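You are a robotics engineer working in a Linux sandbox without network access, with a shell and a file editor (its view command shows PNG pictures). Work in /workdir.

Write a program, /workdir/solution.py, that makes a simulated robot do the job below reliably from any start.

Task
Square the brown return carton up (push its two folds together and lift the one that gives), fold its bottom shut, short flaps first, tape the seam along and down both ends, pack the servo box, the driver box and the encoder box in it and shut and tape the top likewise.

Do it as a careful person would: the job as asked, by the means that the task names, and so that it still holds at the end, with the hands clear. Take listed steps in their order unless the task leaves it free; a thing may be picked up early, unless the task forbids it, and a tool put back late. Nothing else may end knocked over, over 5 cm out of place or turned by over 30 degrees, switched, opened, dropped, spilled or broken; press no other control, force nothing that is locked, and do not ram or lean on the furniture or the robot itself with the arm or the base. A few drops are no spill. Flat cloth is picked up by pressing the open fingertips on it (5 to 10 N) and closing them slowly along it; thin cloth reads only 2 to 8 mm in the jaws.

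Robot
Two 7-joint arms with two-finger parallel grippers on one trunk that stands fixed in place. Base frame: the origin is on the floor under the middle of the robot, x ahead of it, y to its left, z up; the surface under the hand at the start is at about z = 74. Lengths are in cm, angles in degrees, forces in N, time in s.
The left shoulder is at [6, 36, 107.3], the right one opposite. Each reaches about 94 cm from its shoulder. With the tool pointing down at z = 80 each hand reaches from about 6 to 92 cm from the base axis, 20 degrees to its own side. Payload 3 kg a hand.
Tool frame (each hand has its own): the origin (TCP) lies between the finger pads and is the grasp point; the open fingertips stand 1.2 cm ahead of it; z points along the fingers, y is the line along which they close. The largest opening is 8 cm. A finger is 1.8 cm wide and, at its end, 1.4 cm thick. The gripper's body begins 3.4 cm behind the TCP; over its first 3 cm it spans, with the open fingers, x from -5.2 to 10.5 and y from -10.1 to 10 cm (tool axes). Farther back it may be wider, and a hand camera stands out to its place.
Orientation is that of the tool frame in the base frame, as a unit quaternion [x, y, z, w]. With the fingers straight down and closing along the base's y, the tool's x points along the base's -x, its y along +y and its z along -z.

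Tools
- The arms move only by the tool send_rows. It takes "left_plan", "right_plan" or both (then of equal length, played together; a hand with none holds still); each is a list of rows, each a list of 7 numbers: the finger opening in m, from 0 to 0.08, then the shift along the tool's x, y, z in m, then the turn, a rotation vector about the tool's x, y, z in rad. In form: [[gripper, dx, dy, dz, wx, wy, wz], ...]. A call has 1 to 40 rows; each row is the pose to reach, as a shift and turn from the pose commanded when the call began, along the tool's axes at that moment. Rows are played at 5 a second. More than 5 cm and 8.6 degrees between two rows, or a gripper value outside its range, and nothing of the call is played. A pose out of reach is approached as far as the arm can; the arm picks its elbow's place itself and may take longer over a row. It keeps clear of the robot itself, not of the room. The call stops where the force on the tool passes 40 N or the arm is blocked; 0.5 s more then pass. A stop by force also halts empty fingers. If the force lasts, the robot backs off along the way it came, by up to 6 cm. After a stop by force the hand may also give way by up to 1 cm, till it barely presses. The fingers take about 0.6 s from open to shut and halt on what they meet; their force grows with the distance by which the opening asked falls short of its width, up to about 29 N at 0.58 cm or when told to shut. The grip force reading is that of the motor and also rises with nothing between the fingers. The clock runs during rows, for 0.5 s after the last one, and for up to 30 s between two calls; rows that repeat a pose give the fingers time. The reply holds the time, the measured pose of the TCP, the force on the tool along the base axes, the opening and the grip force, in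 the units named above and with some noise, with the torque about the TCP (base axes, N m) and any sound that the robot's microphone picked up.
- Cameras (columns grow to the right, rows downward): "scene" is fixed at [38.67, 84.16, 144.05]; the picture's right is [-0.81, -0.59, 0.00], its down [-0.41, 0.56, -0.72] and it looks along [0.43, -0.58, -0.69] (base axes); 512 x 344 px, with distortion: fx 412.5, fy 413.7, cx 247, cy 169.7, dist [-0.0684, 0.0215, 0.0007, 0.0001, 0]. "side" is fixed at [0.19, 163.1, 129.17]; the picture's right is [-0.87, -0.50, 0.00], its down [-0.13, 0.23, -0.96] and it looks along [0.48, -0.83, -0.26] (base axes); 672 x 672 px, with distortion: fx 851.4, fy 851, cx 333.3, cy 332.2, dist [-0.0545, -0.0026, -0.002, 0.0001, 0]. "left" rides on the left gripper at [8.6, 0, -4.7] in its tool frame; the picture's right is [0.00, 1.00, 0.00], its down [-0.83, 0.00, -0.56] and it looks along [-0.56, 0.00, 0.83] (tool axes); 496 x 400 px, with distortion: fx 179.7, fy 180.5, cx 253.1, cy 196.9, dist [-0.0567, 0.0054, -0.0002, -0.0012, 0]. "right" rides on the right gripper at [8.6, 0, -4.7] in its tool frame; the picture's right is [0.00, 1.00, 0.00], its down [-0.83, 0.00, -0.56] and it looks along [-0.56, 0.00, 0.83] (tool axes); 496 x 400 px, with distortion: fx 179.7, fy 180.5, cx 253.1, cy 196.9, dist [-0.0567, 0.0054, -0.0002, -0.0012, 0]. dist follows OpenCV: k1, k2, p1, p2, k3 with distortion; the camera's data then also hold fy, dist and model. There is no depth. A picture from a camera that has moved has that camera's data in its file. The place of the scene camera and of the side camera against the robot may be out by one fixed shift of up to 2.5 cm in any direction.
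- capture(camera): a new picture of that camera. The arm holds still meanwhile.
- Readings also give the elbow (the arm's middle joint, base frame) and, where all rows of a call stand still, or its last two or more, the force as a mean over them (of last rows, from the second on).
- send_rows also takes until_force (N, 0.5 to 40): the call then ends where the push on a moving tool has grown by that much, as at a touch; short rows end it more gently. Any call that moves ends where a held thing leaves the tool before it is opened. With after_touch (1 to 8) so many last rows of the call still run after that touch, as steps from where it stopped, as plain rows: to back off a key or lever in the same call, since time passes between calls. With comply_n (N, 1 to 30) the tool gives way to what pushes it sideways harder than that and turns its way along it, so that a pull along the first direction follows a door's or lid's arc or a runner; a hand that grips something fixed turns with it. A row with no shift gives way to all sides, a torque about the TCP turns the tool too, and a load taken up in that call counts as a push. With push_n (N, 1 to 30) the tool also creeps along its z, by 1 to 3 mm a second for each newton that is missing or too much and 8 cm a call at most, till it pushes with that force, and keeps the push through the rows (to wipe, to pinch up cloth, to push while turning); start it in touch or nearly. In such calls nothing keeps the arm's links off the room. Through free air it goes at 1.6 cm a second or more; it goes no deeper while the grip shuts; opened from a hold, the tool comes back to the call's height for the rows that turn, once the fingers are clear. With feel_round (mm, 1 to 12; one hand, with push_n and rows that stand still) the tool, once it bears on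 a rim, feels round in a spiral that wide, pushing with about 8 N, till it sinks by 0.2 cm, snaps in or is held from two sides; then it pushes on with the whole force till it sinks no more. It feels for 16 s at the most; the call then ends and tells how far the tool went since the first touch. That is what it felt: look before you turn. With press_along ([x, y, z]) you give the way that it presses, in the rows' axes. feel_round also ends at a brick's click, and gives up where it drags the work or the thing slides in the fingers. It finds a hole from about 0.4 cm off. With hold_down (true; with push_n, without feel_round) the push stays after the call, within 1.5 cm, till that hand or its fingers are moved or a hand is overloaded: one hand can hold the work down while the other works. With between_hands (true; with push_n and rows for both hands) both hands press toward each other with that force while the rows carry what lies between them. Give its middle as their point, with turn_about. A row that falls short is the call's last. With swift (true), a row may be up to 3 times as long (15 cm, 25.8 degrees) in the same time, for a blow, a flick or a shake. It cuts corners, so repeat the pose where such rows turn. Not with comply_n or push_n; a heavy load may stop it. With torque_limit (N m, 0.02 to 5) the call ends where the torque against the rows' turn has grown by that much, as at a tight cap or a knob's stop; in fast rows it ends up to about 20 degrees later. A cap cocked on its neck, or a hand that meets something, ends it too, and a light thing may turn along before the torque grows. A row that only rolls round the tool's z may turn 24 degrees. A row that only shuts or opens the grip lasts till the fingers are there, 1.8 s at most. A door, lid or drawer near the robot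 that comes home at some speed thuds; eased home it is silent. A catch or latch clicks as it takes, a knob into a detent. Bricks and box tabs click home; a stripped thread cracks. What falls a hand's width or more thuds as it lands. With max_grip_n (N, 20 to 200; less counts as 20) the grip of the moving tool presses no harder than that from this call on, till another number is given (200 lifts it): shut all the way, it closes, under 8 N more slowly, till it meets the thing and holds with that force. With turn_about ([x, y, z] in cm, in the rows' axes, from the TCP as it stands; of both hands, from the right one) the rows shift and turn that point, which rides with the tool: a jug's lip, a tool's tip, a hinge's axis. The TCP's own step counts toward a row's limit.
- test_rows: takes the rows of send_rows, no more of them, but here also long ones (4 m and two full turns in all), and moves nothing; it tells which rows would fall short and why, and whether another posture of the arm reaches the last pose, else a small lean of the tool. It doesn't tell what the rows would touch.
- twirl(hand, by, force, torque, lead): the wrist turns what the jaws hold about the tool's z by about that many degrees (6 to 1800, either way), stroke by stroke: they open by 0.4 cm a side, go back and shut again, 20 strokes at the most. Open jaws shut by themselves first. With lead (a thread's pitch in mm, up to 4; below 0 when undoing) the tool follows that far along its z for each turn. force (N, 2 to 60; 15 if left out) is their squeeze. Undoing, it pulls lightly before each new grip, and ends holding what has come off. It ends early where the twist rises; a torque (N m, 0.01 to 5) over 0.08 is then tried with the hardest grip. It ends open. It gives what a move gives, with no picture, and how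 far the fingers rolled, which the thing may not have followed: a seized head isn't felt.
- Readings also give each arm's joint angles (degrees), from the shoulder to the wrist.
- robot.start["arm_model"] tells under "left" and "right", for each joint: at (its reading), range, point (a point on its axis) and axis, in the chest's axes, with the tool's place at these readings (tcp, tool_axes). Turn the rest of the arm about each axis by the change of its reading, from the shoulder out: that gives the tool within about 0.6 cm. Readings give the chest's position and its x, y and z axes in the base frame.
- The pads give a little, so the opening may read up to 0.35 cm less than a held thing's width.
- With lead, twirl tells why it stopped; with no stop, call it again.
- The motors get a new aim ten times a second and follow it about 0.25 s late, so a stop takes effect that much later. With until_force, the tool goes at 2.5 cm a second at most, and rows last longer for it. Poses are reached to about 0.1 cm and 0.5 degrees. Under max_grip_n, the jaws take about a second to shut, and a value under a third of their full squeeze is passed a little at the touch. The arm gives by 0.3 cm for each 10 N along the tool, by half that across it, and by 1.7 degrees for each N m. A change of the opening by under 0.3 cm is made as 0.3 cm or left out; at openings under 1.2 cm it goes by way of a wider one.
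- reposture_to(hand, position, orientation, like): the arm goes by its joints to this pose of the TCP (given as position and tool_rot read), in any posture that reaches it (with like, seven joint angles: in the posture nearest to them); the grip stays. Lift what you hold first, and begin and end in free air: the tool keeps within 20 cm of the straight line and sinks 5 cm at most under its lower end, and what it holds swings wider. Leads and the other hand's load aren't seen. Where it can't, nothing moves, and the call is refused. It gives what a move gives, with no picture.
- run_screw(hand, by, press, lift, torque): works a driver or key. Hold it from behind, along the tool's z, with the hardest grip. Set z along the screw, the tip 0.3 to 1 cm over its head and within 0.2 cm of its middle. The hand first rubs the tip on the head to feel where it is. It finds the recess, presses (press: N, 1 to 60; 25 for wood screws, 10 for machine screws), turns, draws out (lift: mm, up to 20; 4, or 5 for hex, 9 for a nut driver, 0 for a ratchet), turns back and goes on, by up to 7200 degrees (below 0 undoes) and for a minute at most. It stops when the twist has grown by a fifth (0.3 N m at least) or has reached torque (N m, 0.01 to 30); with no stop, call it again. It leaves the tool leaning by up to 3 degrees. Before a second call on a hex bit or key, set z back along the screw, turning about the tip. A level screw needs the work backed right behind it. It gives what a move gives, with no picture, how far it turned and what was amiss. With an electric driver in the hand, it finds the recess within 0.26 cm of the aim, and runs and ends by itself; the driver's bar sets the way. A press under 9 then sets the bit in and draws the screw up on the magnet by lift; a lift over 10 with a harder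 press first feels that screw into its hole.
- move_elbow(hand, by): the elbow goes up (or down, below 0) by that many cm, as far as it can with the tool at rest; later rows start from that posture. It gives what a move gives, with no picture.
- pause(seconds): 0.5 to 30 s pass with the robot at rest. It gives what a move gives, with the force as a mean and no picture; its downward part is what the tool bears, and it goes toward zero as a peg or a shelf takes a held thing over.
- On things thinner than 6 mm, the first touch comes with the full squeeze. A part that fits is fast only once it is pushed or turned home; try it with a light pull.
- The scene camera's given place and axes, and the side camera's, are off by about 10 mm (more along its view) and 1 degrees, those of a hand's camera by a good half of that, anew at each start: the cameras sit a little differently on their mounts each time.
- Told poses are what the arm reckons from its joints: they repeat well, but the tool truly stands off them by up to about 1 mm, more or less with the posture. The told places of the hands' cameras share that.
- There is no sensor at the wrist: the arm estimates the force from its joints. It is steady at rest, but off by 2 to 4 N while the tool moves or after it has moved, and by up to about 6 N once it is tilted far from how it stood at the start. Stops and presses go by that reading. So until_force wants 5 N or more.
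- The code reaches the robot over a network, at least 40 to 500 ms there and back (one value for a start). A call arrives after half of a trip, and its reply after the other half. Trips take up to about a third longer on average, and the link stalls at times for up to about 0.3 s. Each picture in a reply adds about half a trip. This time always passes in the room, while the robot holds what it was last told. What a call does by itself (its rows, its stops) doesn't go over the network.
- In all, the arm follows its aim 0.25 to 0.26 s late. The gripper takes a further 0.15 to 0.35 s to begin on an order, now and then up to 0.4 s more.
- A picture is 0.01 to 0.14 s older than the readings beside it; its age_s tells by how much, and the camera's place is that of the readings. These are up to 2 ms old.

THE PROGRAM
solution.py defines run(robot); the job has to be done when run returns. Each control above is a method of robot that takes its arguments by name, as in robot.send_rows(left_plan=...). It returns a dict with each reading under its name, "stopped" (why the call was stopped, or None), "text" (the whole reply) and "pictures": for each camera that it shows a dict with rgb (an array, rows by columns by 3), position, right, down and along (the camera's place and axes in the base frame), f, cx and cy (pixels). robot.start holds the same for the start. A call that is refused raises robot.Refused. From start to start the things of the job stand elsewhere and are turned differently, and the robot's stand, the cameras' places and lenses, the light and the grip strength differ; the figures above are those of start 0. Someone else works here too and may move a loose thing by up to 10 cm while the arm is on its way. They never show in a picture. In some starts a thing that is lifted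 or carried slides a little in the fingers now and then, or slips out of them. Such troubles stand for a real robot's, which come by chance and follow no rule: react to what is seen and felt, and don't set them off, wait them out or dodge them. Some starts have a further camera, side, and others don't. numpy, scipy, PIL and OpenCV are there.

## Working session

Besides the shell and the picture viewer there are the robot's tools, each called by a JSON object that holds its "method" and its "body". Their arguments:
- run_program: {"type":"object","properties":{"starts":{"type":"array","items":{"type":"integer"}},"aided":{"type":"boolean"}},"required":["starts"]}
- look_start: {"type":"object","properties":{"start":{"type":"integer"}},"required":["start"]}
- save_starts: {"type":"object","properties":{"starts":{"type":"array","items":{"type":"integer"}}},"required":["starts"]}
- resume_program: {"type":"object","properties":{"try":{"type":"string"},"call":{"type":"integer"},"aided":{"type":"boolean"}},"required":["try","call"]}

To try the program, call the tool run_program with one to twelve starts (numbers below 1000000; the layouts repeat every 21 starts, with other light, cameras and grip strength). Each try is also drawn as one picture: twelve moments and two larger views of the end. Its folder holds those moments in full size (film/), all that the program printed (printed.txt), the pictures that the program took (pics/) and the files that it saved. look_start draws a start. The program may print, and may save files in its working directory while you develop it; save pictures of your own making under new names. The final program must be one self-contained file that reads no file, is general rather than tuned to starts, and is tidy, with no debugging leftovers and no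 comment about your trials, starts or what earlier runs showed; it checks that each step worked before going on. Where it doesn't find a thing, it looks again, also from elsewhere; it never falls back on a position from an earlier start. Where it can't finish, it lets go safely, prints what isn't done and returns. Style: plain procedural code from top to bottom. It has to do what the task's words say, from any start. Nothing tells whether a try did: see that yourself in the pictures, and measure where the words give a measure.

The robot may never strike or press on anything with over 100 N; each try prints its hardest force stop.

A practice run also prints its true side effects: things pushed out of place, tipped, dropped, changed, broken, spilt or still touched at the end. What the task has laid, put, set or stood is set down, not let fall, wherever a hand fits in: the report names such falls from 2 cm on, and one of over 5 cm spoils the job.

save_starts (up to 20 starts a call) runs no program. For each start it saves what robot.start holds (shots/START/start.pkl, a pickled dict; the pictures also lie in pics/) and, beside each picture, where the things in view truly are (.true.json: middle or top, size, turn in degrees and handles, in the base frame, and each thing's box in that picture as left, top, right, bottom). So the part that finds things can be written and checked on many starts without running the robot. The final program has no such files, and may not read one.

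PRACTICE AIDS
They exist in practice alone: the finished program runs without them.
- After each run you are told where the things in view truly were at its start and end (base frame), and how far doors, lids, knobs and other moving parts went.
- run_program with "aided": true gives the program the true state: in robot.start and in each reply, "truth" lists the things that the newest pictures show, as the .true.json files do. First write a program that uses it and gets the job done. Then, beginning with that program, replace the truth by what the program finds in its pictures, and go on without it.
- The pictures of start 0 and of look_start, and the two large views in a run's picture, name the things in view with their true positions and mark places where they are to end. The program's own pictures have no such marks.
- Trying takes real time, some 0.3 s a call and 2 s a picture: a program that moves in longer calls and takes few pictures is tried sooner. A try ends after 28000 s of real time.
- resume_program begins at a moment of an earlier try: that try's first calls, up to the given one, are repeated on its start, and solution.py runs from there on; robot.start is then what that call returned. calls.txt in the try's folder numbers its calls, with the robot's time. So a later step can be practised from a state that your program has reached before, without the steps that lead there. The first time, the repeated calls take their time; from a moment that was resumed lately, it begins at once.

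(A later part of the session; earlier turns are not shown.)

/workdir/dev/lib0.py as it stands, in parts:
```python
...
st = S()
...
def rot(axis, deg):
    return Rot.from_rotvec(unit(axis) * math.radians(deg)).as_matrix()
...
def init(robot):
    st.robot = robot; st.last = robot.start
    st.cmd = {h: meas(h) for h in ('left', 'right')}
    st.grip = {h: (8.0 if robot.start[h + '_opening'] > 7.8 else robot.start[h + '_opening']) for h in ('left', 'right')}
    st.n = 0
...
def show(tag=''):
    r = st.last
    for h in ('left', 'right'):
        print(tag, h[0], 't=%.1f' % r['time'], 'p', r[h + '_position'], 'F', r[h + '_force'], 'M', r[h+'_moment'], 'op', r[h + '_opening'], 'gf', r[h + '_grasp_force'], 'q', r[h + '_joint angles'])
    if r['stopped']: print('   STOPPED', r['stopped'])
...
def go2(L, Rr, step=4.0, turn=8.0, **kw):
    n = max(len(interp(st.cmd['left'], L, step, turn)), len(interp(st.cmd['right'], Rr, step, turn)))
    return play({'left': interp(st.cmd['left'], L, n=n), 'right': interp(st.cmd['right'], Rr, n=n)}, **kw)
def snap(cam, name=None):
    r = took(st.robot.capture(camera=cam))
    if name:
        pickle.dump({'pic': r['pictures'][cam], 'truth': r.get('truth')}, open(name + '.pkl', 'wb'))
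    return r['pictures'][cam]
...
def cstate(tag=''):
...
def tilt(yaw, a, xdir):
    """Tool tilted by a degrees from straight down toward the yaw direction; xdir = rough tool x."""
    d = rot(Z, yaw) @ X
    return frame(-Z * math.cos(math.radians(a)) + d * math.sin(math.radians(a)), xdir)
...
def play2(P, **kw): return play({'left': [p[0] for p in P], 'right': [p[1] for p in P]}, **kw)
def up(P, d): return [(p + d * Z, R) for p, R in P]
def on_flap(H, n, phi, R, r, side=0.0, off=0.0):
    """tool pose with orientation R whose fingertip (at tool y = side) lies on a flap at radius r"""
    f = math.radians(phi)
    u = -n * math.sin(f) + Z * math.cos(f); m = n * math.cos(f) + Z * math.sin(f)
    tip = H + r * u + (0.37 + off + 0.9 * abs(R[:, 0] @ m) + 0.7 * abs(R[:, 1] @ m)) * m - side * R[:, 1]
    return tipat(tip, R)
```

```bash
cd /workdir; tail -21 runs/024_start6/calls.txt
cat > dev/e15.py <<'E'
def run(robot):
    init(robot); snap('side'); st.grip['left'] = st.grip['right'] = 8
    go2(*up([st.cmd['left'], st.cmd['right']], 13)); st.grip['right'] = 0
    M = np.array([68.3, 24.15, 90.2]); a = rot(Z, -1) @ Y; b = np.cross(a, Z)
    RL = tilt(-91, 30, Y); sd = 4.7 * np.sign(-RL[:, 1] @ X); RR = tilt(35, 45, -X)
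    def P(phi, off=0): return [on_flap(M + 7 * b, b, phi, RL, 4.8, sd, off), on_flap(M - 7 * b, -b, phi, RR, 5.2, 0, off)]
    go2(*up(P(0, 4), 8)); show(); go2(*P(0, 2)); show()
    def sweep(p, q):
        play2([P(f) for f in np.linspace(p, q, int(abs(q - p) / 5) + 2)]); cstate('phi %d' % q); return st.last['stopped']
    for p, q in [(0, 15), (15, 22), (22, 30), (30, 37), (37, 45), (45, 60), (60, 75), (75, 90), (90, 97)]:
        if sweep(p, q): break
    snap('side'); show()
    if q > 60: sweep(q, 60); sweep(60, 30)
    go2(*up(P(min(q - 20, 30), 2), 12)); cstate('up'); snap('left'); snap('side'); cstate('up')
E
cat dev/lib0.py dev/e15.py > solution.py
```

```text
74 220.2 s send_rows
75 222.5 s send_rows
76 222.9 s capture
77 224.9 s send_rows
78 228.4 s send_rows
79 249.3 s pause
80 270.3 s pause
81 291.2 s pause
82 295.1 s send_rows
83 316.0 s pause
84 319.7 s send_rows
85 323.5 s send_rows
86 327.2 s send_rows
87 330.9 s send_rows
88 334.7 s send_rows
89 338.4 s send_rows
90 342.7 s send_rows
91 347.0 s send_rows
92 351.8 s send_rows
93 352.2 s capture
94 357.2 s send_rows
```

```bash
cd /workdir; ls dev runs; cat dev/lib0.py; cat dev/e15.py
```

```text
dev:
cam.py
e1.py
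e10.py
e11.py
e12.py
e13.py
e14.py
e15.py
e2.py
e3.py
e4.py
e5.py
e6.py
e7.py
e8.py
e9.py
kin.py
lib0.py
t.py
v.py

runs:
003_start0
004_start0
005_start19
006_start19
007_start19
008_start19
009_start2
010_start11
011_start11
012_start6
013_start6
014_start6
015_start6
016_start6
017_start6
018_start6
019_start6
020_start6
021_start6
022_start6
023_start6
024_start6
import numpy as np, json, pickle, math
import cv2
from scipy.spatial.transform import Rotation as Rot
np.set_printoptions(precision=2, suppress=True, linewidth=160)

class S: pass
st = S()

def unit(v):
    v = np.asarray(v, float); return v / np.linalg.norm(v)
def rot(axis, deg):
    return Rot.from_rotvec(unit(axis) * math.radians(deg)).as_matrix()
X, Y, Z = np.eye(3)
def frame(z, x):
    z = unit(z); x = np.asarray(x, float); x = unit(x - z * (x @ z))
    return np.column_stack([x, np.cross(z, x), z])
DOWN = frame(-Z, -X)
def meas(h, r=None):
    r = r or st.last
    return np.array(r[h + '_position'], float), Rot.from_quat(r[h + '_tool_rot']).as_matrix()
def init(robot):
    st.robot = robot; st.last = robot.start
    st.cmd = {h: meas(h) for h in ('left', 'right')}
    st.grip = {h: (8.0 if robot.start[h + '_opening'] > 7.8 else robot.start[h + '_opening']) for h in ('left', 'right')}
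    st.n = 0
def took(r):
    st.last = {**st.last, **r}
    for l in r['text'].split('\n'):
        if not l.startswith(('left_', 'right_', 'time', 'chest', 'left joints', 'right joints', 'taken', 'stops so far')) and l != r['stopped'] and 'picture' not in l and l.strip() and r['stopped'] is None: print('   >>', l[:150])
    return r
def show(tag=''):
    r = st.last
    for h in ('left', 'right'):
        print(tag, h[0], 't=%.1f' % r['time'], 'p', r[h + '_position'], 'F', r[h + '_force'], 'M', r[h+'_moment'], 'op', r[h + '_opening'], 'gf', r[h + '_grasp_force'], 'q', r[h + '_joint angles'])
    if r['stopped']: print('   STOPPED', r['stopped'])
def interp(a, b, step=4.0, turn=8.0, n=None):
    (p0, R0), (p1, R1) = a, b
    w = Rot.from_matrix(R0.T @ R1).as_rotvec()
    if n is None:
        n = max(1, int(math.ceil(max(np.linalg.norm(p1 - p0) / step, math.degrees(np.linalg.norm(w)) / turn) - 1e-6)))
    return [(p0 + (p1 - p0) * k / n, R0 @ Rot.from_rotvec(w * k / n).as_matrix()) for k in range(1, n + 1)]
def play(paths, grips=None, **kw):
    """paths: hand -> list of (p, R) or (p, R, grip)."""
    n = max(len(v) for v in paths.values())
    paths = {h: list(v) + [v[-1]] * (n - len(v)) for h, v in paths.items()}
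    for i in range(0, n, 40):
        args = {}
        for h, path in paths.items():
            p0, R0 = st.cmd[h]; rows = []
            for q in path[i:i + 40]:
                if len(q) > 2: st.grip[h] = q[2]
                rows.append([st.grip[h] / 100] + list(R0.T @ (q[0] - p0) / 100) + list(Rot.from_matrix(R0.T @ q[1]).as_rotvec()))
            args[h + '_plan'] = [[float(v) for v in row] for row in rows]
        r = took(st.robot.send_rows(**args, **kw))
        for h, path in paths.items():
            q = path[min(n, i + 40) - 1]
            st.cmd[h] = (np.array(q[0], float), q[1])
            if r['stopped'] or np.linalg.norm(meas(h)[0] - q[0]) > 1.5 or any(k in kw for k in ('push_n', 'comply_n')):
                st.cmd[h] = meas(h)
        if r['stopped']:
            print('   stopped:', r['stopped']); return r
    return r
def go(h, p=None, R=None, grip=None, step=4.0, turn=8.0, **kw):
    p = st.cmd[h][0] if p is None else np.array(p, float)
    R = st.cmd[h][1] if R is None else R
    if grip is not None: st.grip[h] = grip
    return play({h: interp(st.cmd[h], (p, R), step, turn)}, **kw)
def go2(L, Rr, step=4.0, turn=8.0, **kw):
    n = max(len(interp(st.cmd['left'], L, step, turn)), len(interp(st.cmd['right'], Rr, step, turn)))
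    return play({'left': interp(st.cmd['left'], L, n=n), 'right': interp(st.cmd['right'], Rr, n=n)}, **kw)
def snap(cam, name=None):
    r = took(st.robot.capture(camera=cam))
    if name:
        pickle.dump({'pic': r['pictures'][cam], 'truth': r.get('truth')}, open(name + '.pkl', 'wb'))
    return r['pictures'][cam]
CAM_P = np.array([8.6, 0, -4.7]); CAM_R = np.column_stack([[0, 1, 0], unit([-0.8266, 0, -0.5628]), unit([-0.5628, 0, 0.8266])])
def cam_pose(eye, target, up):
    """Tool pose that puts the hand camera at eye looking at target; up = direction toward the picture's bottom."""
    a = unit(np.array(target, float) - eye); d = np.asarray(up, float); d = unit(d - a * (a @ d))
    R = np.column_stack([np.cross(d, a), d, a]) @ CAM_R.T
    return np.array(eye, float) - R @ CAM_P, R
def T(name):
    for t in st.last.get('truth') or []:
        if t['name'] == name or t['name'] == 'brown return carton ' + name: return t
def cstate(tag=''):
    out = []
    for t in st.last.get('truth') or []:
        n = t['name']
        if n == 'brown return carton': out.insert(0, 'C%s y%.0f t%s' % (t['centre'], t['yaw'], t.get('tilt')))
        elif n.startswith('brown') and 'now' in t and abs(t['now']) > 1.5 and 'back wall' not in n:
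            out.append('%s=%.0f' % (''.join(w[0] for w in n.split()[3:]).replace('f', 'f'), t['now']))
    r = st.last
    print(tag, ' '.join(out[:1] + sorted(out[1:])), '| FL', r['left_force'], 'FR', r['right_force'])
def tilt(yaw, a, xdir):
    """Tool tilted by a degrees from straight down toward the yaw direction; xdir = rough tool x."""
    d = rot(Z, yaw) @ X
    return frame(-Z * math.cos(math.radians(a)) + d * math.sin(math.radians(a)), xdir)
TIP = 1.2
def tipat(p, R):
    return np.array(p, float) - TIP * R[:, 2], R
ROLLER = np.array([14.25, -5.15, 0]); GRIP_G = np.array([-4.6, -1.8, 0])
def gun_R(s, lam):
    a = math.radians(lam)
    u = -(math.cos(a) * Z + math.sin(a) * s); v = -(math.cos(a) * s - math.sin(a) * Z)
    return np.column_stack([u, v, np.cross(u, v)])
def gun_tool(roller, s, lam):
    Rt = gun_R(s, lam) @ st.gun_rel[1].T
    return np.array(roller, float) - Rt @ (st.gun_rel[0] + st.gun_rel[1] @ ROLLER), Rt
def gun_true_rel(h):
    """in-hand pose from truth, assuming swivel about the tool's y only"""
    g = T('red tape gun'); p, R = meas(h)
    c = R.T @ (np.array(g['centre']) - p); hd = R.T @ (np.array(g['handles'][0]) - p)
    return c, hd
def Fv(h): return np.array(st.last[h + '_force'], float)
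def parts():
    return {t['name'][20:]: t for t in st.last.get('truth') or [] if t['name'].startswith('brown return carton')}
def turn_over(G, a, half, G2, r0, r1, gam=25, op=4.0, lift=5, F=7):
    """squeeze at G +- half*a, roll about a from r0 to r1, set down with the grip point at G2"""
    g = math.radians(gam); Rm = {h: frame(-sg * a * math.cos(g) - Z * math.sin(g), Z) for h, sg in (('left', 1), ('right', -1))}
    def pose(Gp, w, r):
        return [tipat(Gp + sg * a * (w + 0.9 * math.sin(g)), rot(a, r) @ Rm[h]) for h, sg in (('left', 1), ('right', -1))]
    st.grip['left'] = st.grip['right'] = op
    go2(*pose(G + 14 * Z, half + 4, r0)); go2(*pose(G, half + 3, r0)); go2(*pose(G, half + 1, r0), step=1)
    F0 = Fv('left') - Fv('right')
    for w in np.arange(half + 0.3, half - 1.5, -0.2):
        go2(*pose(G, w, r0), step=0.4); f = (Fv('left') - Fv('right') - F0) @ a / 2; cstate('w %.1f f %.1f' % (w, f))
        if f > F: break
    P = []
    for k in np.linspace(0, 1, 25)[1:]:
        P.append(pose(G + (G2 + Z - G) * k + Z * lift * math.sin(math.pi * k) ** 0.6, w, r0 + (r1 - r0) * np.clip((k - 0.05) / 0.85, 0, 1)))
    play({'left': [p[0] for p in P], 'right': [p[1] for p in P]}); cstate('turned'); snap('side')
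    go2(*pose(G2, w, r1), step=0.3); cstate('down')
    go2(*pose(G2, half + 3, r1), step=0.7); cstate('free')
    go2(*pose(G2 + 14 * Z, half + 5, r1))
def pusher(H, n, phi, tau, cam, r2=4.4, op=8.0, off=0.0):
    """tool pose whose inner finger lies on a flap hinged at H (outward normal n) folded by phi"""
    t, f = math.radians(tau), math.radians(phi)
    R = frame(-Z * math.cos(t) - n * math.sin(t), cam)
    yi = -n * math.cos(t) + Z * math.sin(t)
    u = -n * math.sin(f) + Z * math.cos(f); m = n * math.cos(f) + Z * math.sin(f)
    if phi < 90 - tau: tip = H + r2 * u + (0.37 + off) * m - yi * (op / 2 + 1.4)
    else: tip = H + (r2 - 1.4) * u + (0.37 + off) * m - yi * op / 2
    return tipat(tip, R)
def play2(P, **kw): return play({'left': [p[0] for p in P], 'right': [p[1] for p in P]}, **kw)
def up(P, d): return [(p + d * Z, R) for p, R in P]
def on_flap(H, n, phi, R, r, side=0.0, off=0.0):
    """tool pose with orientation R whose fingertip (at tool y = side) lies on a flap at radius r"""
    f = math.radians(phi)
    u = -n * math.sin(f) + Z * math.cos(f); m = n * math.cos(f) + Z * math.sin(f)
    tip = H + r * u + (0.37 + off + 0.9 * abs(R[:, 0] @ m) + 0.7 * abs(R[:, 1] @ m)) * m - side * R[:, 1]
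    return tipat(tip, R)
def run(robot):
    init(robot); snap('side'); st.grip['left'] = st.grip['right'] = 8
    go2(*up([st.cmd['left'], st.cmd['right']], 13)); st.grip['right'] = 0
    M = np.array([68.3, 24.15, 90.2]); a = rot(Z, -1) @ Y; b = np.cross(a, Z)
    RL = tilt(-91, 30, Y); sd = 4.7 * np.sign(-RL[:, 1] @ X); RR = tilt(35, 45, -X)
    def P(phi, off=0): return [on_flap(M + 7 * b, b, phi, RL, 4.8, sd, off), on_flap(M - 7 * b, -b, phi, RR, 5.2, 0, off)]
    go2(*up(P(0, 4), 8)); show(); go2(*P(0, 2)); show()
    def sweep(p, q):
        play2([P(f) for f in np.linspace(p, q, int(abs(q - p) / 5) + 2)]); cstate('phi %d' % q); return st.last['stopped']
    for p, q in [(0, 15), (15, 22), (22, 30), (30, 37), (37, 45), (45, 60), (60, 75), (75, 90), (90, 97)]:
        if sweep(p, q): break
    snap('side'); show()
    if q > 60: sweep(q, 60); sweep(60, 30)
    go2(*up(P(min(q - 20, 30), 2), 12)); cstate('up'); snap('left'); snap('side'); cstate('up')
```

```bash
cd /workdir; cat dev/e14.py; echo ------; cat dev/e9.py; echo -----; cat dev/e11.py; echo -----; cat dev/e7.py; echo ----; cat dev/e6.py; cat dev/kin.py; cat dev/cam.py; cat dev/v.py
```

```text
def run(robot):
    init(robot); snap('side'); st.grip['left'] = st.grip['right'] = 8
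    M = np.array([68.3, 24.1, 89.8]); a = rot(Z, -2) @ Y; b = np.cross(Z, a)
    def P(phi, off=0): return [pusher(M + 10 * a, a, phi, np.interp(phi, [120, 170], [20, 3]), b, off=off), pusher(M - 10 * a, -a, phi, np.interp(phi, [120, 170], [20, 3]), b, off=off)]
    def sweep(p, q):
        play2([P(f) for f in np.linspace(p, q, int(abs(q - p) / 6) + 2)]); cstate('phi %d' % q); return st.last['stopped']
    go2(*P(75)); sweep(75, 143)
    for k in range(3): took(robot.pause(seconds=20)); cstate('hold')
    sweep(143, 70)
    took(robot.pause(seconds=20)); cstate('free')
    for k in range(3): sweep(70, 143); sweep(143, 70)
    sweep(70, 160); sweep(160, 70); sweep(70, 175); snap('side'); sweep(175, 70)
------
def wall():
    for n in ('left wall', 'right wall'):
        if T(n): return T(n)['now']
    if T('back wall'): return 180 - T('back wall')['now']
def edge_pose(P, e, sgn, a):
    yaw = math.degrees(math.atan2(e[1], e[0]))
    R = tilt(yaw if sgn > 0 else yaw + 180, a, -e)
    side = R[:, 0] * (-1 if sgn > 0 else 1)
    return tipat(P - 0.9 * side, R)
def run(robot):
    init(robot); snap('scene')
    c = T('brown return carton'); C = np.array(c['centre']); yaw = c['yaw']
    e = rot(Z, yaw) @ X
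    A0 = C - 10 * e; A0[2] = 74.36
    def poses(th, gap=0.0):
        phi = np.interp(th, [85, 100, 135], [0, 8, 22])
        t, f = math.radians(th), math.radians(phi)
        B = A0 + 34 * e * 0 + e * np.interp(th, [0, 90], [34, 34])
        dA = -20 * math.cos(f) * e + 20 * math.sin(f) * Z
        dB = 14 * math.cos(t - f) * e + 14 * math.sin(t - f) * Z
        K = A0 + 34 * e - dB * [1, 1, 0] if th <= 60 else A0 + (34 - 7) * e
        aL = np.interp(th, [2, 10, 25, 75, 100, 135], [10, 10, 22, 26, 42, 62]); aR = np.interp(th, [2, 40, 100], [20, 22, 42])
        d = unit(dB - dA)
        return edge_pose(K + dA - gap * d + np.interp(th, [30, 90], [0, 0.8]) * Z * (1 - phi / 22), e, 1, aL), edge_pose(K + dB + gap * d, e, -1, aR)
    st.grip['left'] = st.grip['right'] = 4
    L, R = poses(2, 1.0)
    go2((L[0] + 8 * Z, L[1]), (R[0] + 8 * Z, R[1])); go2(L, R, step=2)
    go2(*poses(2, -0.4), step=0.3); cstate('in')
    L, R = poses(2, -0.65); go2(L, (R[0] + 1.0 * Z, R[1]), step=0.3); cstate('up')
    for g in (-0.8, -0.9, -1.0, -1.1, -1.2, -1.3):
        L, R = poses(2, g); go2(L, (R[0] + 1.2 * Z, R[1]), step=0.3); cstate('up %.1f' % g)
        if wall() > 4: break
    else: return
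    def sweep(a, b):
        ths = np.linspace(a, b, int(abs(b - a) / 3) + 2)[1:]
        P = [poses(t, np.interp(t, [10, 40, 90], [-0.9, -0.6, -0.3])) for t in ths]
        play({'left': [p[0] for p in P], 'right': [p[1] for p in P]}); cstate('th %d' % b)
        return st.last['stopped']
    if sweep(8, 40) or sweep(40, 60) or sweep(60, 88): return
    sweep(88, 60); sweep(60, 25)
    sweep(25, 88); took(robot.pause(seconds=20)); cstate('held'); sweep(88, 60); sweep(60, 25)
    sweep(25, 88); sweep(88, 110); snap('side'); sweep(110, 88); sweep(88, 70); sweep(70, 40)
    sweep(40, 88); sweep(88, 110); sweep(110, 135); snap('side'); sweep(135, 110); sweep(110, 88); sweep(88, 70); sweep(70, 50); snap('side')
-----
def run(robot):
    init(robot); snap('scene'); st.grip['left'] = st.grip['right'] = 4
    C = np.array([67.3, 22.1, 74.2]); a = rot(Z, -1) @ Y
    G = C - a * 1.0; G[2] = 84
    turn_over(G, a, 10.37, np.array([71, 24, 74 + 11.6]), -45, 45, gam=8, F=8)
    snap('side'); snap('scene'); snap('left'); took(robot.pause(seconds=0.5)); cstate('end'); show()
-----
def gs(tag):
    g = T('red tape gun'); r = st.last; H = 'right'
    c, hd = gun_true_rel(H) if g else (0, 0)
    u = unit(c - hd) if g else 0
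    print(tag, 'F', r[H + '_force'], 'M', r[H + '_moment'], 'op', r[H + '_opening'], 'c', c, 'h', hd, '')
def run(robot):
    init(robot)
    H = 'right'
    g = T('red tape gun'); yaw = g['yaw']; Rg = rot(Z, yaw); P = np.array(g['centre']) + Rg @ np.array([-4.3, -1.8, 0])
    R = Rg @ tilt(0, 14, -X)
    go2(([64, 42, 100], DOWN), (P + 10 * Z, R)); 
    go(H, P, grip=5, step=2); show()
    go(H, grip=0); go(H); gs('gripped')
    go(H, P + 3 * Z, step=0.5); gs('lift3')
    go(H, P + [-5, 0, 18], step=2); gs('lift'); snap('side'); gs('lift')
    g = T('red tape gun'); print(g)
    p, R = meas(H)
    Rg = rot(Z, g['yaw']) @ rot(Y, g['tilt'])
    st.gun_rel = (R.T @ (np.array(g['centre']) - p), R.T @ Rg)
    s = rot(Z, 135) @ X
    A = np.array([75, 14, 76.4])
    # the left hand presses the carton down
    RL = tilt(-90, 20, Y)
    go('left', *tipat([74, 42, 80], RL)); go('left', *tipat([74, 42, 74.8], RL), step=1); show('press')
    go(H, *gun_tool(A + 12 * Z, s, 70)); gs('70')
    go(H, *gun_tool(A + 3 * Z, s, 10)); gs('10')
    c, hd = gun_true_rel(H); sw = math.degrees(math.atan2(c[2] - hd[2], hd[0] - c[0])); print('swivel', sw)
    Rg = rot(Y, sw) @ np.column_stack([-X, Y, -Z]); st.gun_rel = (c, Rg)
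    go(H, *gun_tool(A + 1 * Z, s, 10)); gs('10')
    F0 = np.array(took(robot.pause(seconds=1))[H + '_force']); M0 = np.array(st.last[H + '_moment'])
    def df(tag):
        r = took(robot.pause(seconds=0.6)); F = np.array(r[H + '_force']) - F0; M = np.array(r[H + '_moment']) - M0
        c, hd = gun_true_rel(H)
        print(tag, 'Fs %.1f Fw %.1f Fz %.1f Mw %.2f' % (F @ s, F @ np.cross(Z, s), F[2], M @ np.cross(Z, s)), 'op', r[H + '_opening'], c, hd, [k for k in r if 'sound' in k or 'heard' in k]); return F
    for dz in np.arange(0.4, -2.5, -0.2):
        go(H, *gun_tool(A + dz * Z, s, 10))
        if df('dz %.1f' % dz)[2] > 5: break
    snap('side')
    for d in (1, 2, 3, 4, 8, 12):
        go(H, *gun_tool(A + dz * Z + d * s, s, 10), step=0.5); df('d %.1f' % d)
    snap('side'); snap('scene')
    last = 10
    for lam in (0, -10, -20, -25, -30, -35, -38):
        play({H: [gun_tool(A + dz * Z + d * s, s, l) for l in np.linspace(last, lam, 5)[1:]]}); df('lam %d' % lam); last = lam
        if st.last['stopped']: break
    snap('side')
    for k in range(8):
        go(H, st.cmd[H][0] + 0.6 * Z, step=0.3); df('up%d' % k)
        if k == 2: snap('side')
    snap('side'); snap('left'); snap('scene')
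----
def run(robot):
    init(robot)
    c = T('brown return carton'); C = np.array(c['centre']); yaw = c['yaw']
    e = rot(Z, yaw) @ X
    P = C + 7 * e
    R = rot(Z, yaw + 90) @ DOWN
    go('right', [50, -10, 100])
    go('left', [P[0], P[1], 80], R)
    go('left', [P[0], P[1], 75], until_force=6)
    z = meas('left')[0][2]
    go('left', [P[0], P[1], z - 0.4]); show('pressed')
    go('left', [67, 26, z - 0.4], DOWN, step=1.5); cstate('drag')
    go('left', [67, 26, 85]); snap('scene'); cstate()
    c = T('brown return carton'); C = np.array(c['centre']); yaw = c['yaw']
    e = rot(Z, yaw) @ X
    RL = tilt(yaw, 22, -e); RR = tilt(yaw + 180, 20, -e)
    L0 = C - 12.5 * e; R0 = C + 26.5 * e
    L0[2] = R0[2] = 74.5
    st.grip['left'] = st.grip['right'] = 4
    go2(tipat(L0 + 8 * Z, RL), tipat(R0 + 8 * Z, RR))
    go2(tipat(L0, RL), tipat(R0, RR), step=2); show('down'); cstate()
    for d in np.arange(1, 2.6, 0.15):
        go2(tipat(L0 + d * e, RL), tipat(R0 - d * e, RR)); cstate('in %.2f' % d)
        if st.last['stopped'] or abs(st.last['left_force'][1]) > 10: break
    snap('side'); snap('right')
    Lp = L0 + d * e; Rp = R0 - d * e
    for th in [4, 7, 10, 15, 20, 30, 40, 50, 60, 70]:
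        a = math.radians(th)
        go2(tipat(Lp + e * 14 * (1 - math.cos(a)), RL), tipat(Rp + Z * 14 * (math.sin(a) - 0.035), RR), step=1); cstate('th %d' % th)
        if st.last['stopped']: break
        if th in (20, 70): snap('side'); snap('right')
    go2((st.cmd['left'][0] - 3 * e, RL), (st.cmd['right'][0] + 5 * e + 2 * Z, RR), step=1); cstate('released')
    took(robot.pause(seconds=5)); cstate('5s'); snap('side')
import numpy as np, pickle, math
from scipy.spatial.transform import Rotation as Rot
exec(open('/workdir/dev/lib0.py').read())
_s = pickle.load(open('/workdir/shots/0/start.pkl','rb'))
AM = _s['arm_model']; CH = np.array([0,0,107.3])
def rodr(a, t):
    K = np.array([[0,-a[2],a[1]],[a[2],0,-a[0]],[-a[1],a[0],0]])
    return np.eye(3) + math.sin(t)*K + (1-math.cos(t))*K@K
class Arm:
    def __init__(s, h):
        m = AM[h]; s.h=h
        s.at=np.array(m['at']); s.rng=np.array(m['range']); s.pt=np.array(m['point'])+CH
        s.ax=np.array([unit(a) for a in m['axis']]); s.tcp=np.array(m['tcp'])+CH
        U,_,V=np.linalg.svd(np.array(m['tool_axes']).T); s.R0=U@V
    def fk(s, q):
        R=np.eye(3); t=np.zeros(3); P=[];A=[]
        for i in range(7):
            P.append(R@s.pt[i]+t); A.append(R@s.ax[i])
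            Ri=rodr(s.ax[i], math.radians(q[i]-s.at[i]))
            t=R@(s.pt[i]-Ri@s.pt[i])+t; R=R@Ri
        return R@s.tcp+t, R@s.R0, np.array(P), np.array(A)
    def ik(s, p, R, q, it=60, margin=2):
        q=np.array(q,float); lo=s.rng[:,0]+margin; hi=s.rng[:,1]-margin
        lo[3]=30
        for k in range(it):
            pp,RR,P,A=s.fk(q)
            e=np.r_[(p-pp)/30, Rot.from_matrix(R@RR.T).as_rotvec()]
            J=np.vstack([np.cross(A,pp-P).T/30, A.T])
            u=(q-(lo+hi)/2)/((hi-lo)/2)
            g=-(u**5)*0.3; g[2]-=0.1*u[2]
            if k>it-8: g*=0
            Ji=J.T@np.linalg.inv(J@J.T+1e-3*np.eye(6))
            dq=Ji@e+(np.eye(7)-Ji@J)@g
            dq*=min(1,0.3/np.abs(dq).max()) if np.abs(dq).max()>0 else 1
            q=np.clip(q+np.degrees(dq),lo,hi)
        pp,RR,P,A=s.fk(q)
        return q, np.linalg.norm(p-pp), math.degrees(np.linalg.norm(Rot.from_matrix(R@RR.T).as_rotvec()))
    def reach(s,p,R,q0=None,tries=8):
        p=np.array(p,float); best=None; rs=np.random.RandomState(0)
        seeds=[q0 if q0 is not None else s.at]+[s.at+rs.uniform(-1,1,7)*[30,20,40,20,90,30,120] for _ in range(tries)]
        for q in seeds:
            r=s.ik(p,R,q)
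            if best is None or r[1]+r[2]*.3<best[1]+best[2]*.3: best=r
            if best[1]<0.1 and best[2]<0.5: break
        return best
ARM={h:Arm(h) for h in ('left','right')}
def rep(h,p,R,q0=None,tag=''):
    q,e,a=ARM[h].reach(p,R,q0); P=ARM[h].fk(q)[2]
    print(tag,h[0],'OK ' if e<.1 and a<.5 else 'BAD','%.1f %.1f'%(e,a),'q',q.round(0),'elbow',P[3].round(0),'wrist',P[5].round(0)); return q

def follow(h,poses,q,verbose=True):
    """differential following through the list of poses"""
    A=ARM[h]; p0,R0=A.fk(q)[:2]; worst=0
    for k,(p,R) in enumerate(poses):
        e_=0;mn=999
        for pp,RR in interp((p0,R0),(np.array(p,float),R),3,6):
            q,e,a=A.ik(pp,RR,q,it=14); e_=max(e_,e+a*.3); mn=min(mn,np.minimum(q-A.rng[:,0],A.rng[:,1]-q).min())
        P=A.fk(q)[2]
        if verbose: print(k,h[0],np.round(p),'err %.1f margin %.0f'%(e_,mn),'q',q.round(0),'elb',P[3].round(0),'wr',P[5].round(0))
        p0,R0=np.array(p,float),R; worst=max(worst,e_)
    return q
import numpy as np, cv2, pickle, json
def camR(pic): return np.column_stack([pic['right'], pic['down'], pic['along']])
def project(pic, P):
    q = (np.asarray(P, float) - np.array(pic['position'])) @ camR(pic)
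    x, y = q[..., 0] / q[..., 2], q[..., 1] / q[..., 2]
    k1, k2, p1, p2, k3 = pic['dist']; r2 = x * x + y * y
    g = 1 + r2 * (k1 + r2 * (k2 + r2 * k3))
    return np.stack([pic['f'] * (x * g + 2 * p1 * x * y + p2 * (r2 + 2 * x * x)) + pic['cx'], pic['fy'] * (y * g + p1 * (r2 + 2 * y * y) + 2 * p2 * x * y) + pic['cy']], -1)
def rays(pic, uv):
    K = np.array([[pic['f'], 0, pic['cx']], [0, pic['fy'], pic['cy']], [0, 0, 1]])
    n = cv2.undistortPointsIter(np.array(uv, float).reshape(-1, 1, 2), K, np.array(pic['dist'], float), None, None, (3, 50, 1e-9)).reshape(-1, 2)
    return np.c_[n, np.ones(len(n))] @ camR(pic).T
def ortho(pic, o, a, b, ar, br, res=0.05, grid=1):
    A, B = np.meshgrid(np.arange(ar[0], ar[1], res), np.arange(br[1], br[0], -res))
    uv = project(pic, o + A[..., None] * a + B[..., None] * b).astype(np.float32)
    im = cv2.remap(pic['rgb'], uv[..., 0], uv[..., 1], cv2.INTER_CUBIC)
    im = np.clip(255 * (im / 255.) ** 0.7, 0, 255).astype(np.uint8).copy()
    if grid:
        ov = im.copy()
        for x in np.arange(np.ceil(ar[0] / grid) * grid, ar[1], grid):
            c = int((x - ar[0]) / res); cv2.line(ov, (c, 0), (c, im.shape[0]), (0, 255, 255), 1); cv2.putText(im, '%g' % x, (c + 1, 10), 0, .35, (255, 255, 0)); cv2.putText(ov, '%g' % x, (c + 1, 10), 0, .35, (255, 255, 0))
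        for y in np.arange(np.ceil(br[0] / grid) * grid, br[1], grid):
            c = int((br[1] - y) / res); cv2.line(ov, (0, c), (im.shape[1], c), (0, 255, 255), 1); cv2.putText(im, '%g' % y, (0, c - 1), 0, .35, (255, 255, 0)); cv2.putText(ov, '%g' % y, (0, c - 1), 0, .35, (255, 255, 0))
        im = cv2.addWeighted(im, .8, ov, .2, 0)
    return im
def loadpic(f):
    d = json.load(open(f.replace('.png', '.json'))); d['rgb'] = cv2.imread(f)[..., ::-1].copy(); return d
def save(f, im): cv2.imwrite(f, im[..., ::-1])
#!/usr/bin/env python3
"""v.py out.png scale cols file[:x0,y0,x1,y1] ... : montage"""
import sys
from PIL import Image
out, sc, cols = sys.argv[1], float(sys.argv[2]), int(sys.argv[3])
ims = []
for a in sys.argv[4:]:
    f, _, c = a.partition(':')
    im = Image.open(f).convert('RGB')
    if c: im = im.crop(tuple(int(v) for v in c.split(',')))
    ims.append(im.resize((int(im.width * sc), int(im.height * sc)), Image.LANCZOS))
w = max(i.width for i in ims); h = max(i.height for i in ims)
rows = (len(ims) + cols - 1) // cols
W = Image.new('RGB', (w * min(cols, len(ims)), h * rows))
for k, im in enumerate(ims): W.paste(im, ((k % cols) * w, (k // cols) * h))
W.save(out)
```

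{"method": "resume_program", "body": {"try": "024_start6", "call": 83, "aided": true}}

```text
start 6: the program ran to its end; ended at 348 s after 19 calls; force stops 0; side effects: none; picture: runs/025_start6/film.png
truly, at the start (base frame, cm): brown return carton middle [73.8, 34.0, 74.2], turned -99.0 degrees; servo box middle [65.6, 67.5, 76.1], turned 174.0 degrees; brown return carton inside top [69.9, 34.6, 81.3], turned -99.0 degrees; driver box middle [84.7, 67.3, 75.5], turned -116.0 degrees; encoder box middle [74.3, -18.6, 75.7], turned 60.0 degrees; brown return carton right bottom flap middle [63.5, 18.5, 74.4], turned to -0.0 degrees (shut 90.0, open 0.0); brown return carton back bottom flap middle [63.5, 21.5, 75.1], turned to 0.0 degrees (shut 90.0, open 0.0); brown return carton back wall middle [71.6, 20.2, 75.1], turned to 178.0 degrees (shut 90.0, open 0.0); brown return carton back top flap middle [79.6, 18.9, 75.1], turned to 0.0 degrees (shut 90.0, open 0.0); brown return carton front bottom flap middle [65.8, 35.3, 74.2], turned to 0.0 degrees (shut 90.0, open 0.0); red tape gun middle [82.2, -1.8, 76.9], turned 3.0 degrees; brown return carton left bottom flap middle [66.6, 38.2, 74.8], turned to 0.0 degrees (shut 90.0, open 0.0)
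truly, at the end (base frame, cm): brown return carton middle [60.6, 21.4, 85.6], turned -77.0 degrees; servo box middle [65.6, 67.5, 76.1], turned 174.0 degrees; brown return carton inside top [67.6, 23.1, 89.6], turned -77.0 degrees; driver box middle [84.7, 67.3, 75.5], turned -116.0 degrees; encoder box middle [74.3, -18.6, 75.7], turned 60.0 degrees; brown return carton front bottom flap middle [63.1, 22.0, 92.7], turned to 45.3 degrees (shut 90.0, open 0.0); brown return carton back bottom flap middle [72.0, 24.1, 92.6], turned to 47.3 degrees (shut 90.0, open 0.0); brown return carton left bottom flap middle [66.1, 29.5, 90.0], turned to 86.5 degrees (shut 90.0, open 0.0); brown return carton right bottom flap middle [69.1, 16.6, 90.0], turned to 86.4 degrees (shut 90.0, open 0.0); brown return carton back wall middle [74.6, 24.7, 85.6], turned to 90.0 degrees (shut 90.0, open 0.0); brown return carton left wall middle [65.3, 33.0, 85.6], turned to 90.0 degrees (shut 90.0, open 0.0); brown return carton right wall middle [69.9, 13.2, 85.6], turned to 90.0 degrees (shut 90.0, open 0.0); brown return carton front top flap middle [60.7, 21.5, 77.5], turned to 1.0 degrees (shut 90.0, open 0.0); brown return carton back top flap middle [74.5, 24.7, 77.5], turned to 0.9 degrees (shut 90.0, open 0.0); brown return carton left top flap middle [65.3, 33.0, 77.9], turned to -0.0 degrees (shut 90.0, open 0.0); brown return carton right top flap middle [69.9, 13.2, 77.9], turned to -0.0 degrees (shut 90.0, open 0.0)
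truly, parts that move: brown return carton right bottom flap turns from 90 (shut) to 0 (open) degrees: -0 at the start, -0 to 133.9 on the way, 86.4 at the end; brown return carton back bottom flap turns from 90 (shut) to 0 (open) degrees: 0 at the start, 0 to 89.1 on the way, 47.3 at the end; brown return carton back wall turns from 90 (shut) to 0 (open) degrees: 178 at the start, 88.6 to 178 on the way, 90 at the end; brown return carton back top flap turns from 90 (shut) to 0 (open) degrees: 0 at the start, 0 to 2.4 on the way, 0.9 at the end; brown return carton front bottom flap turns from 90 (shut) to 0 (open) degrees: 0 at the start, 0 to 82.2 on the way, 45.3 at the end; brown return carton left bottom flap turns from 90 (shut) to 0 (open) degrees: 0 at the start, 0 to 134 on the way, 86.5 at the end; brown return carton left wall turns from 90 (shut) to 0 (open) degrees: 87.9 at the start, 87.7 to 91.4 on the way, 90 at the end; brown return carton right wall turns from 90 (shut) to 0 (open) degrees: 87.9 at the start, 87.7 to 91.4 on the way, 90 at the end
 l t=322.0 p [85.0, 24.68, 103.92] F [0.5, -1.9, -1.2] M [-0.11, 0.01, 0.0] op 8.0 gf 0.0 q [-11.6, 72.7, 61.8, 23.0, -27.9, 91.2, -79.7]
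 r t=322.0 p [55.34, 23.9, 104.39] F [-1.2, -1.1, -0.2] M [0.39, -0.07, -0.25] op 0.0 gf 21.5 q [68.9, 29.5, -21.8, 100.8, -17.4, 8.5, 79.9]
 l t=323.7 p [83.06, 24.65, 95.91] F [-0.3, -2.1, 0.4] M [0.0, -0.11, 0.05] op 8.0 gf 0.0 q [-29.1, 68.1, 62.1, 59.3, -26.7, 71.0, -76.3]
 r t=323.7 p [57.46, 23.79, 96.35] F [-1.8, -2.6, -1.1] M [0.48, 0.03, -0.07] op 0.0 gf 22.0 q [66.5, 39.4, -21.6, 98.1, -16.1, 1.2, 80.6]
phi 15 C[61.3, 22.7, 85.6] y-84 t90 bbf=13 fbf=12 lbf=81 lw=89 rbf=81 rw=89 | FL [4.9, -2.0, -1.1] FR [-6.1, -2.1, 0.3]
phi 22 C[61.2, 22.6, 85.6] y-84 t89 bbf=15 fbf=20 lbf=81 lw=90 rbf=81 rw=90 | FL [6.7, -0.7, -1.1] FR [-6.9, -1.8, 1.0]
phi 30 C[61.3, 22.6, 85.6] y-84 t89 bbf=20 fbf=21 lbf=82 lw=90 rbf=81 rw=90 | FL [15.5, -0.6, -3.2] FR [-16.3, -3.2, 4.4]
phi 37 C[61.3, 22.6, 85.6] y-83 t90 bbf=23 fbf=24 ftf=2 lbf=82 lw=90 rbf=82 rw=90 | FL [22.7, 0.7, -4.0] FR [-23.1, -3.2, 9.1]
phi 45 C[60.9, 21.6, 85.6] y-78 t90 bbf=33 fbf=48 lbf=87 lw=90 rbf=86 rw=90 | FL [7.0, 0.2, -0.6] FR [-9.1, -2.4, 0.5]
phi 60 C[60.7, 21.4, 85.6] y-77 t90 bbf=47 fbf=61 lbf=88 lw=90 rbf=88 rw=90 | FL [7.7, -0.9, 1.7] FR [-10.2, -2.0, 4.4]
phi 75 C[60.7, 21.4, 85.6] y-77 t90 bbf=65 fbf=73 lbf=88 lw=91 rbf=89 rw=91 | FL [7.0, -1.1, 3.1] FR [-7.6, 0.3, 7.2]
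phi 90 C[60.8, 21.4, 85.6] y-77 t90 bbf=84 btf=2 fbf=81 lbf=89 lw=91 rbf=89 rw=91 | FL [5.6, -1.7, 4.1] FR [-9.7, -1.4, 12.6]
phi 97 C[60.9, 21.4, 85.6] y-77 t90 bbf=89 btf=2 fbf=82 lbf=90 lw=91 rbf=90 rw=91 | FL [5.5, -1.3, 6.3] FR [-8.8, 0.7, 19.7]
 l t=339.1 p [75.2, 24.79, 91.86] F [5.5, -1.3, 6.3] M [0.05, 0.33, 0.14] op 7.92 gf 0.0 q [-45.3, 61.7, 64.9, 90.7, -28.0, 55.3, -72.3]
 r t=339.1 p [65.56, 23.89, 92.94] F [-8.8, 0.7, 19.7] M [-0.88, 0.68, -0.44] op 0.0 gf 21.9 q [53.0, 51.0, -11.5, 80.3, -13.4, 6.7, 71.6]
phi 60 C[60.6, 21.3, 85.6] y-77 t90 bbf=52 fbf=64 lbf=88 lw=91 rbf=88 rw=91 | FL [0.5, -1.3, 0.2] FR [-0.1, -0.7, 0.8]
phi 30 C[60.6, 21.4, 85.6] y-77 t90 bbf=47 fbf=45 lbf=86 lw=90 rbf=86 rw=90 | FL [1.3, -0.5, -0.9] FR [-1.6, -0.8, 0.5]
up C[60.6, 21.4, 85.6] y-77 t90 bbf=47 fbf=45 lbf=86 lw=90 rbf=86 rw=90 | FL [0.2, -0.3, -0.4] FR [-1.4, -1.1, 0.3]
up C[60.6, 21.4, 85.6] y-77 t90 bbf=47 fbf=45 lbf=86 lw=90 rbf=86 rw=90 | FL [0.2, -0.3, -0.4] FR [-1.4, -1.1, 0.3]
```

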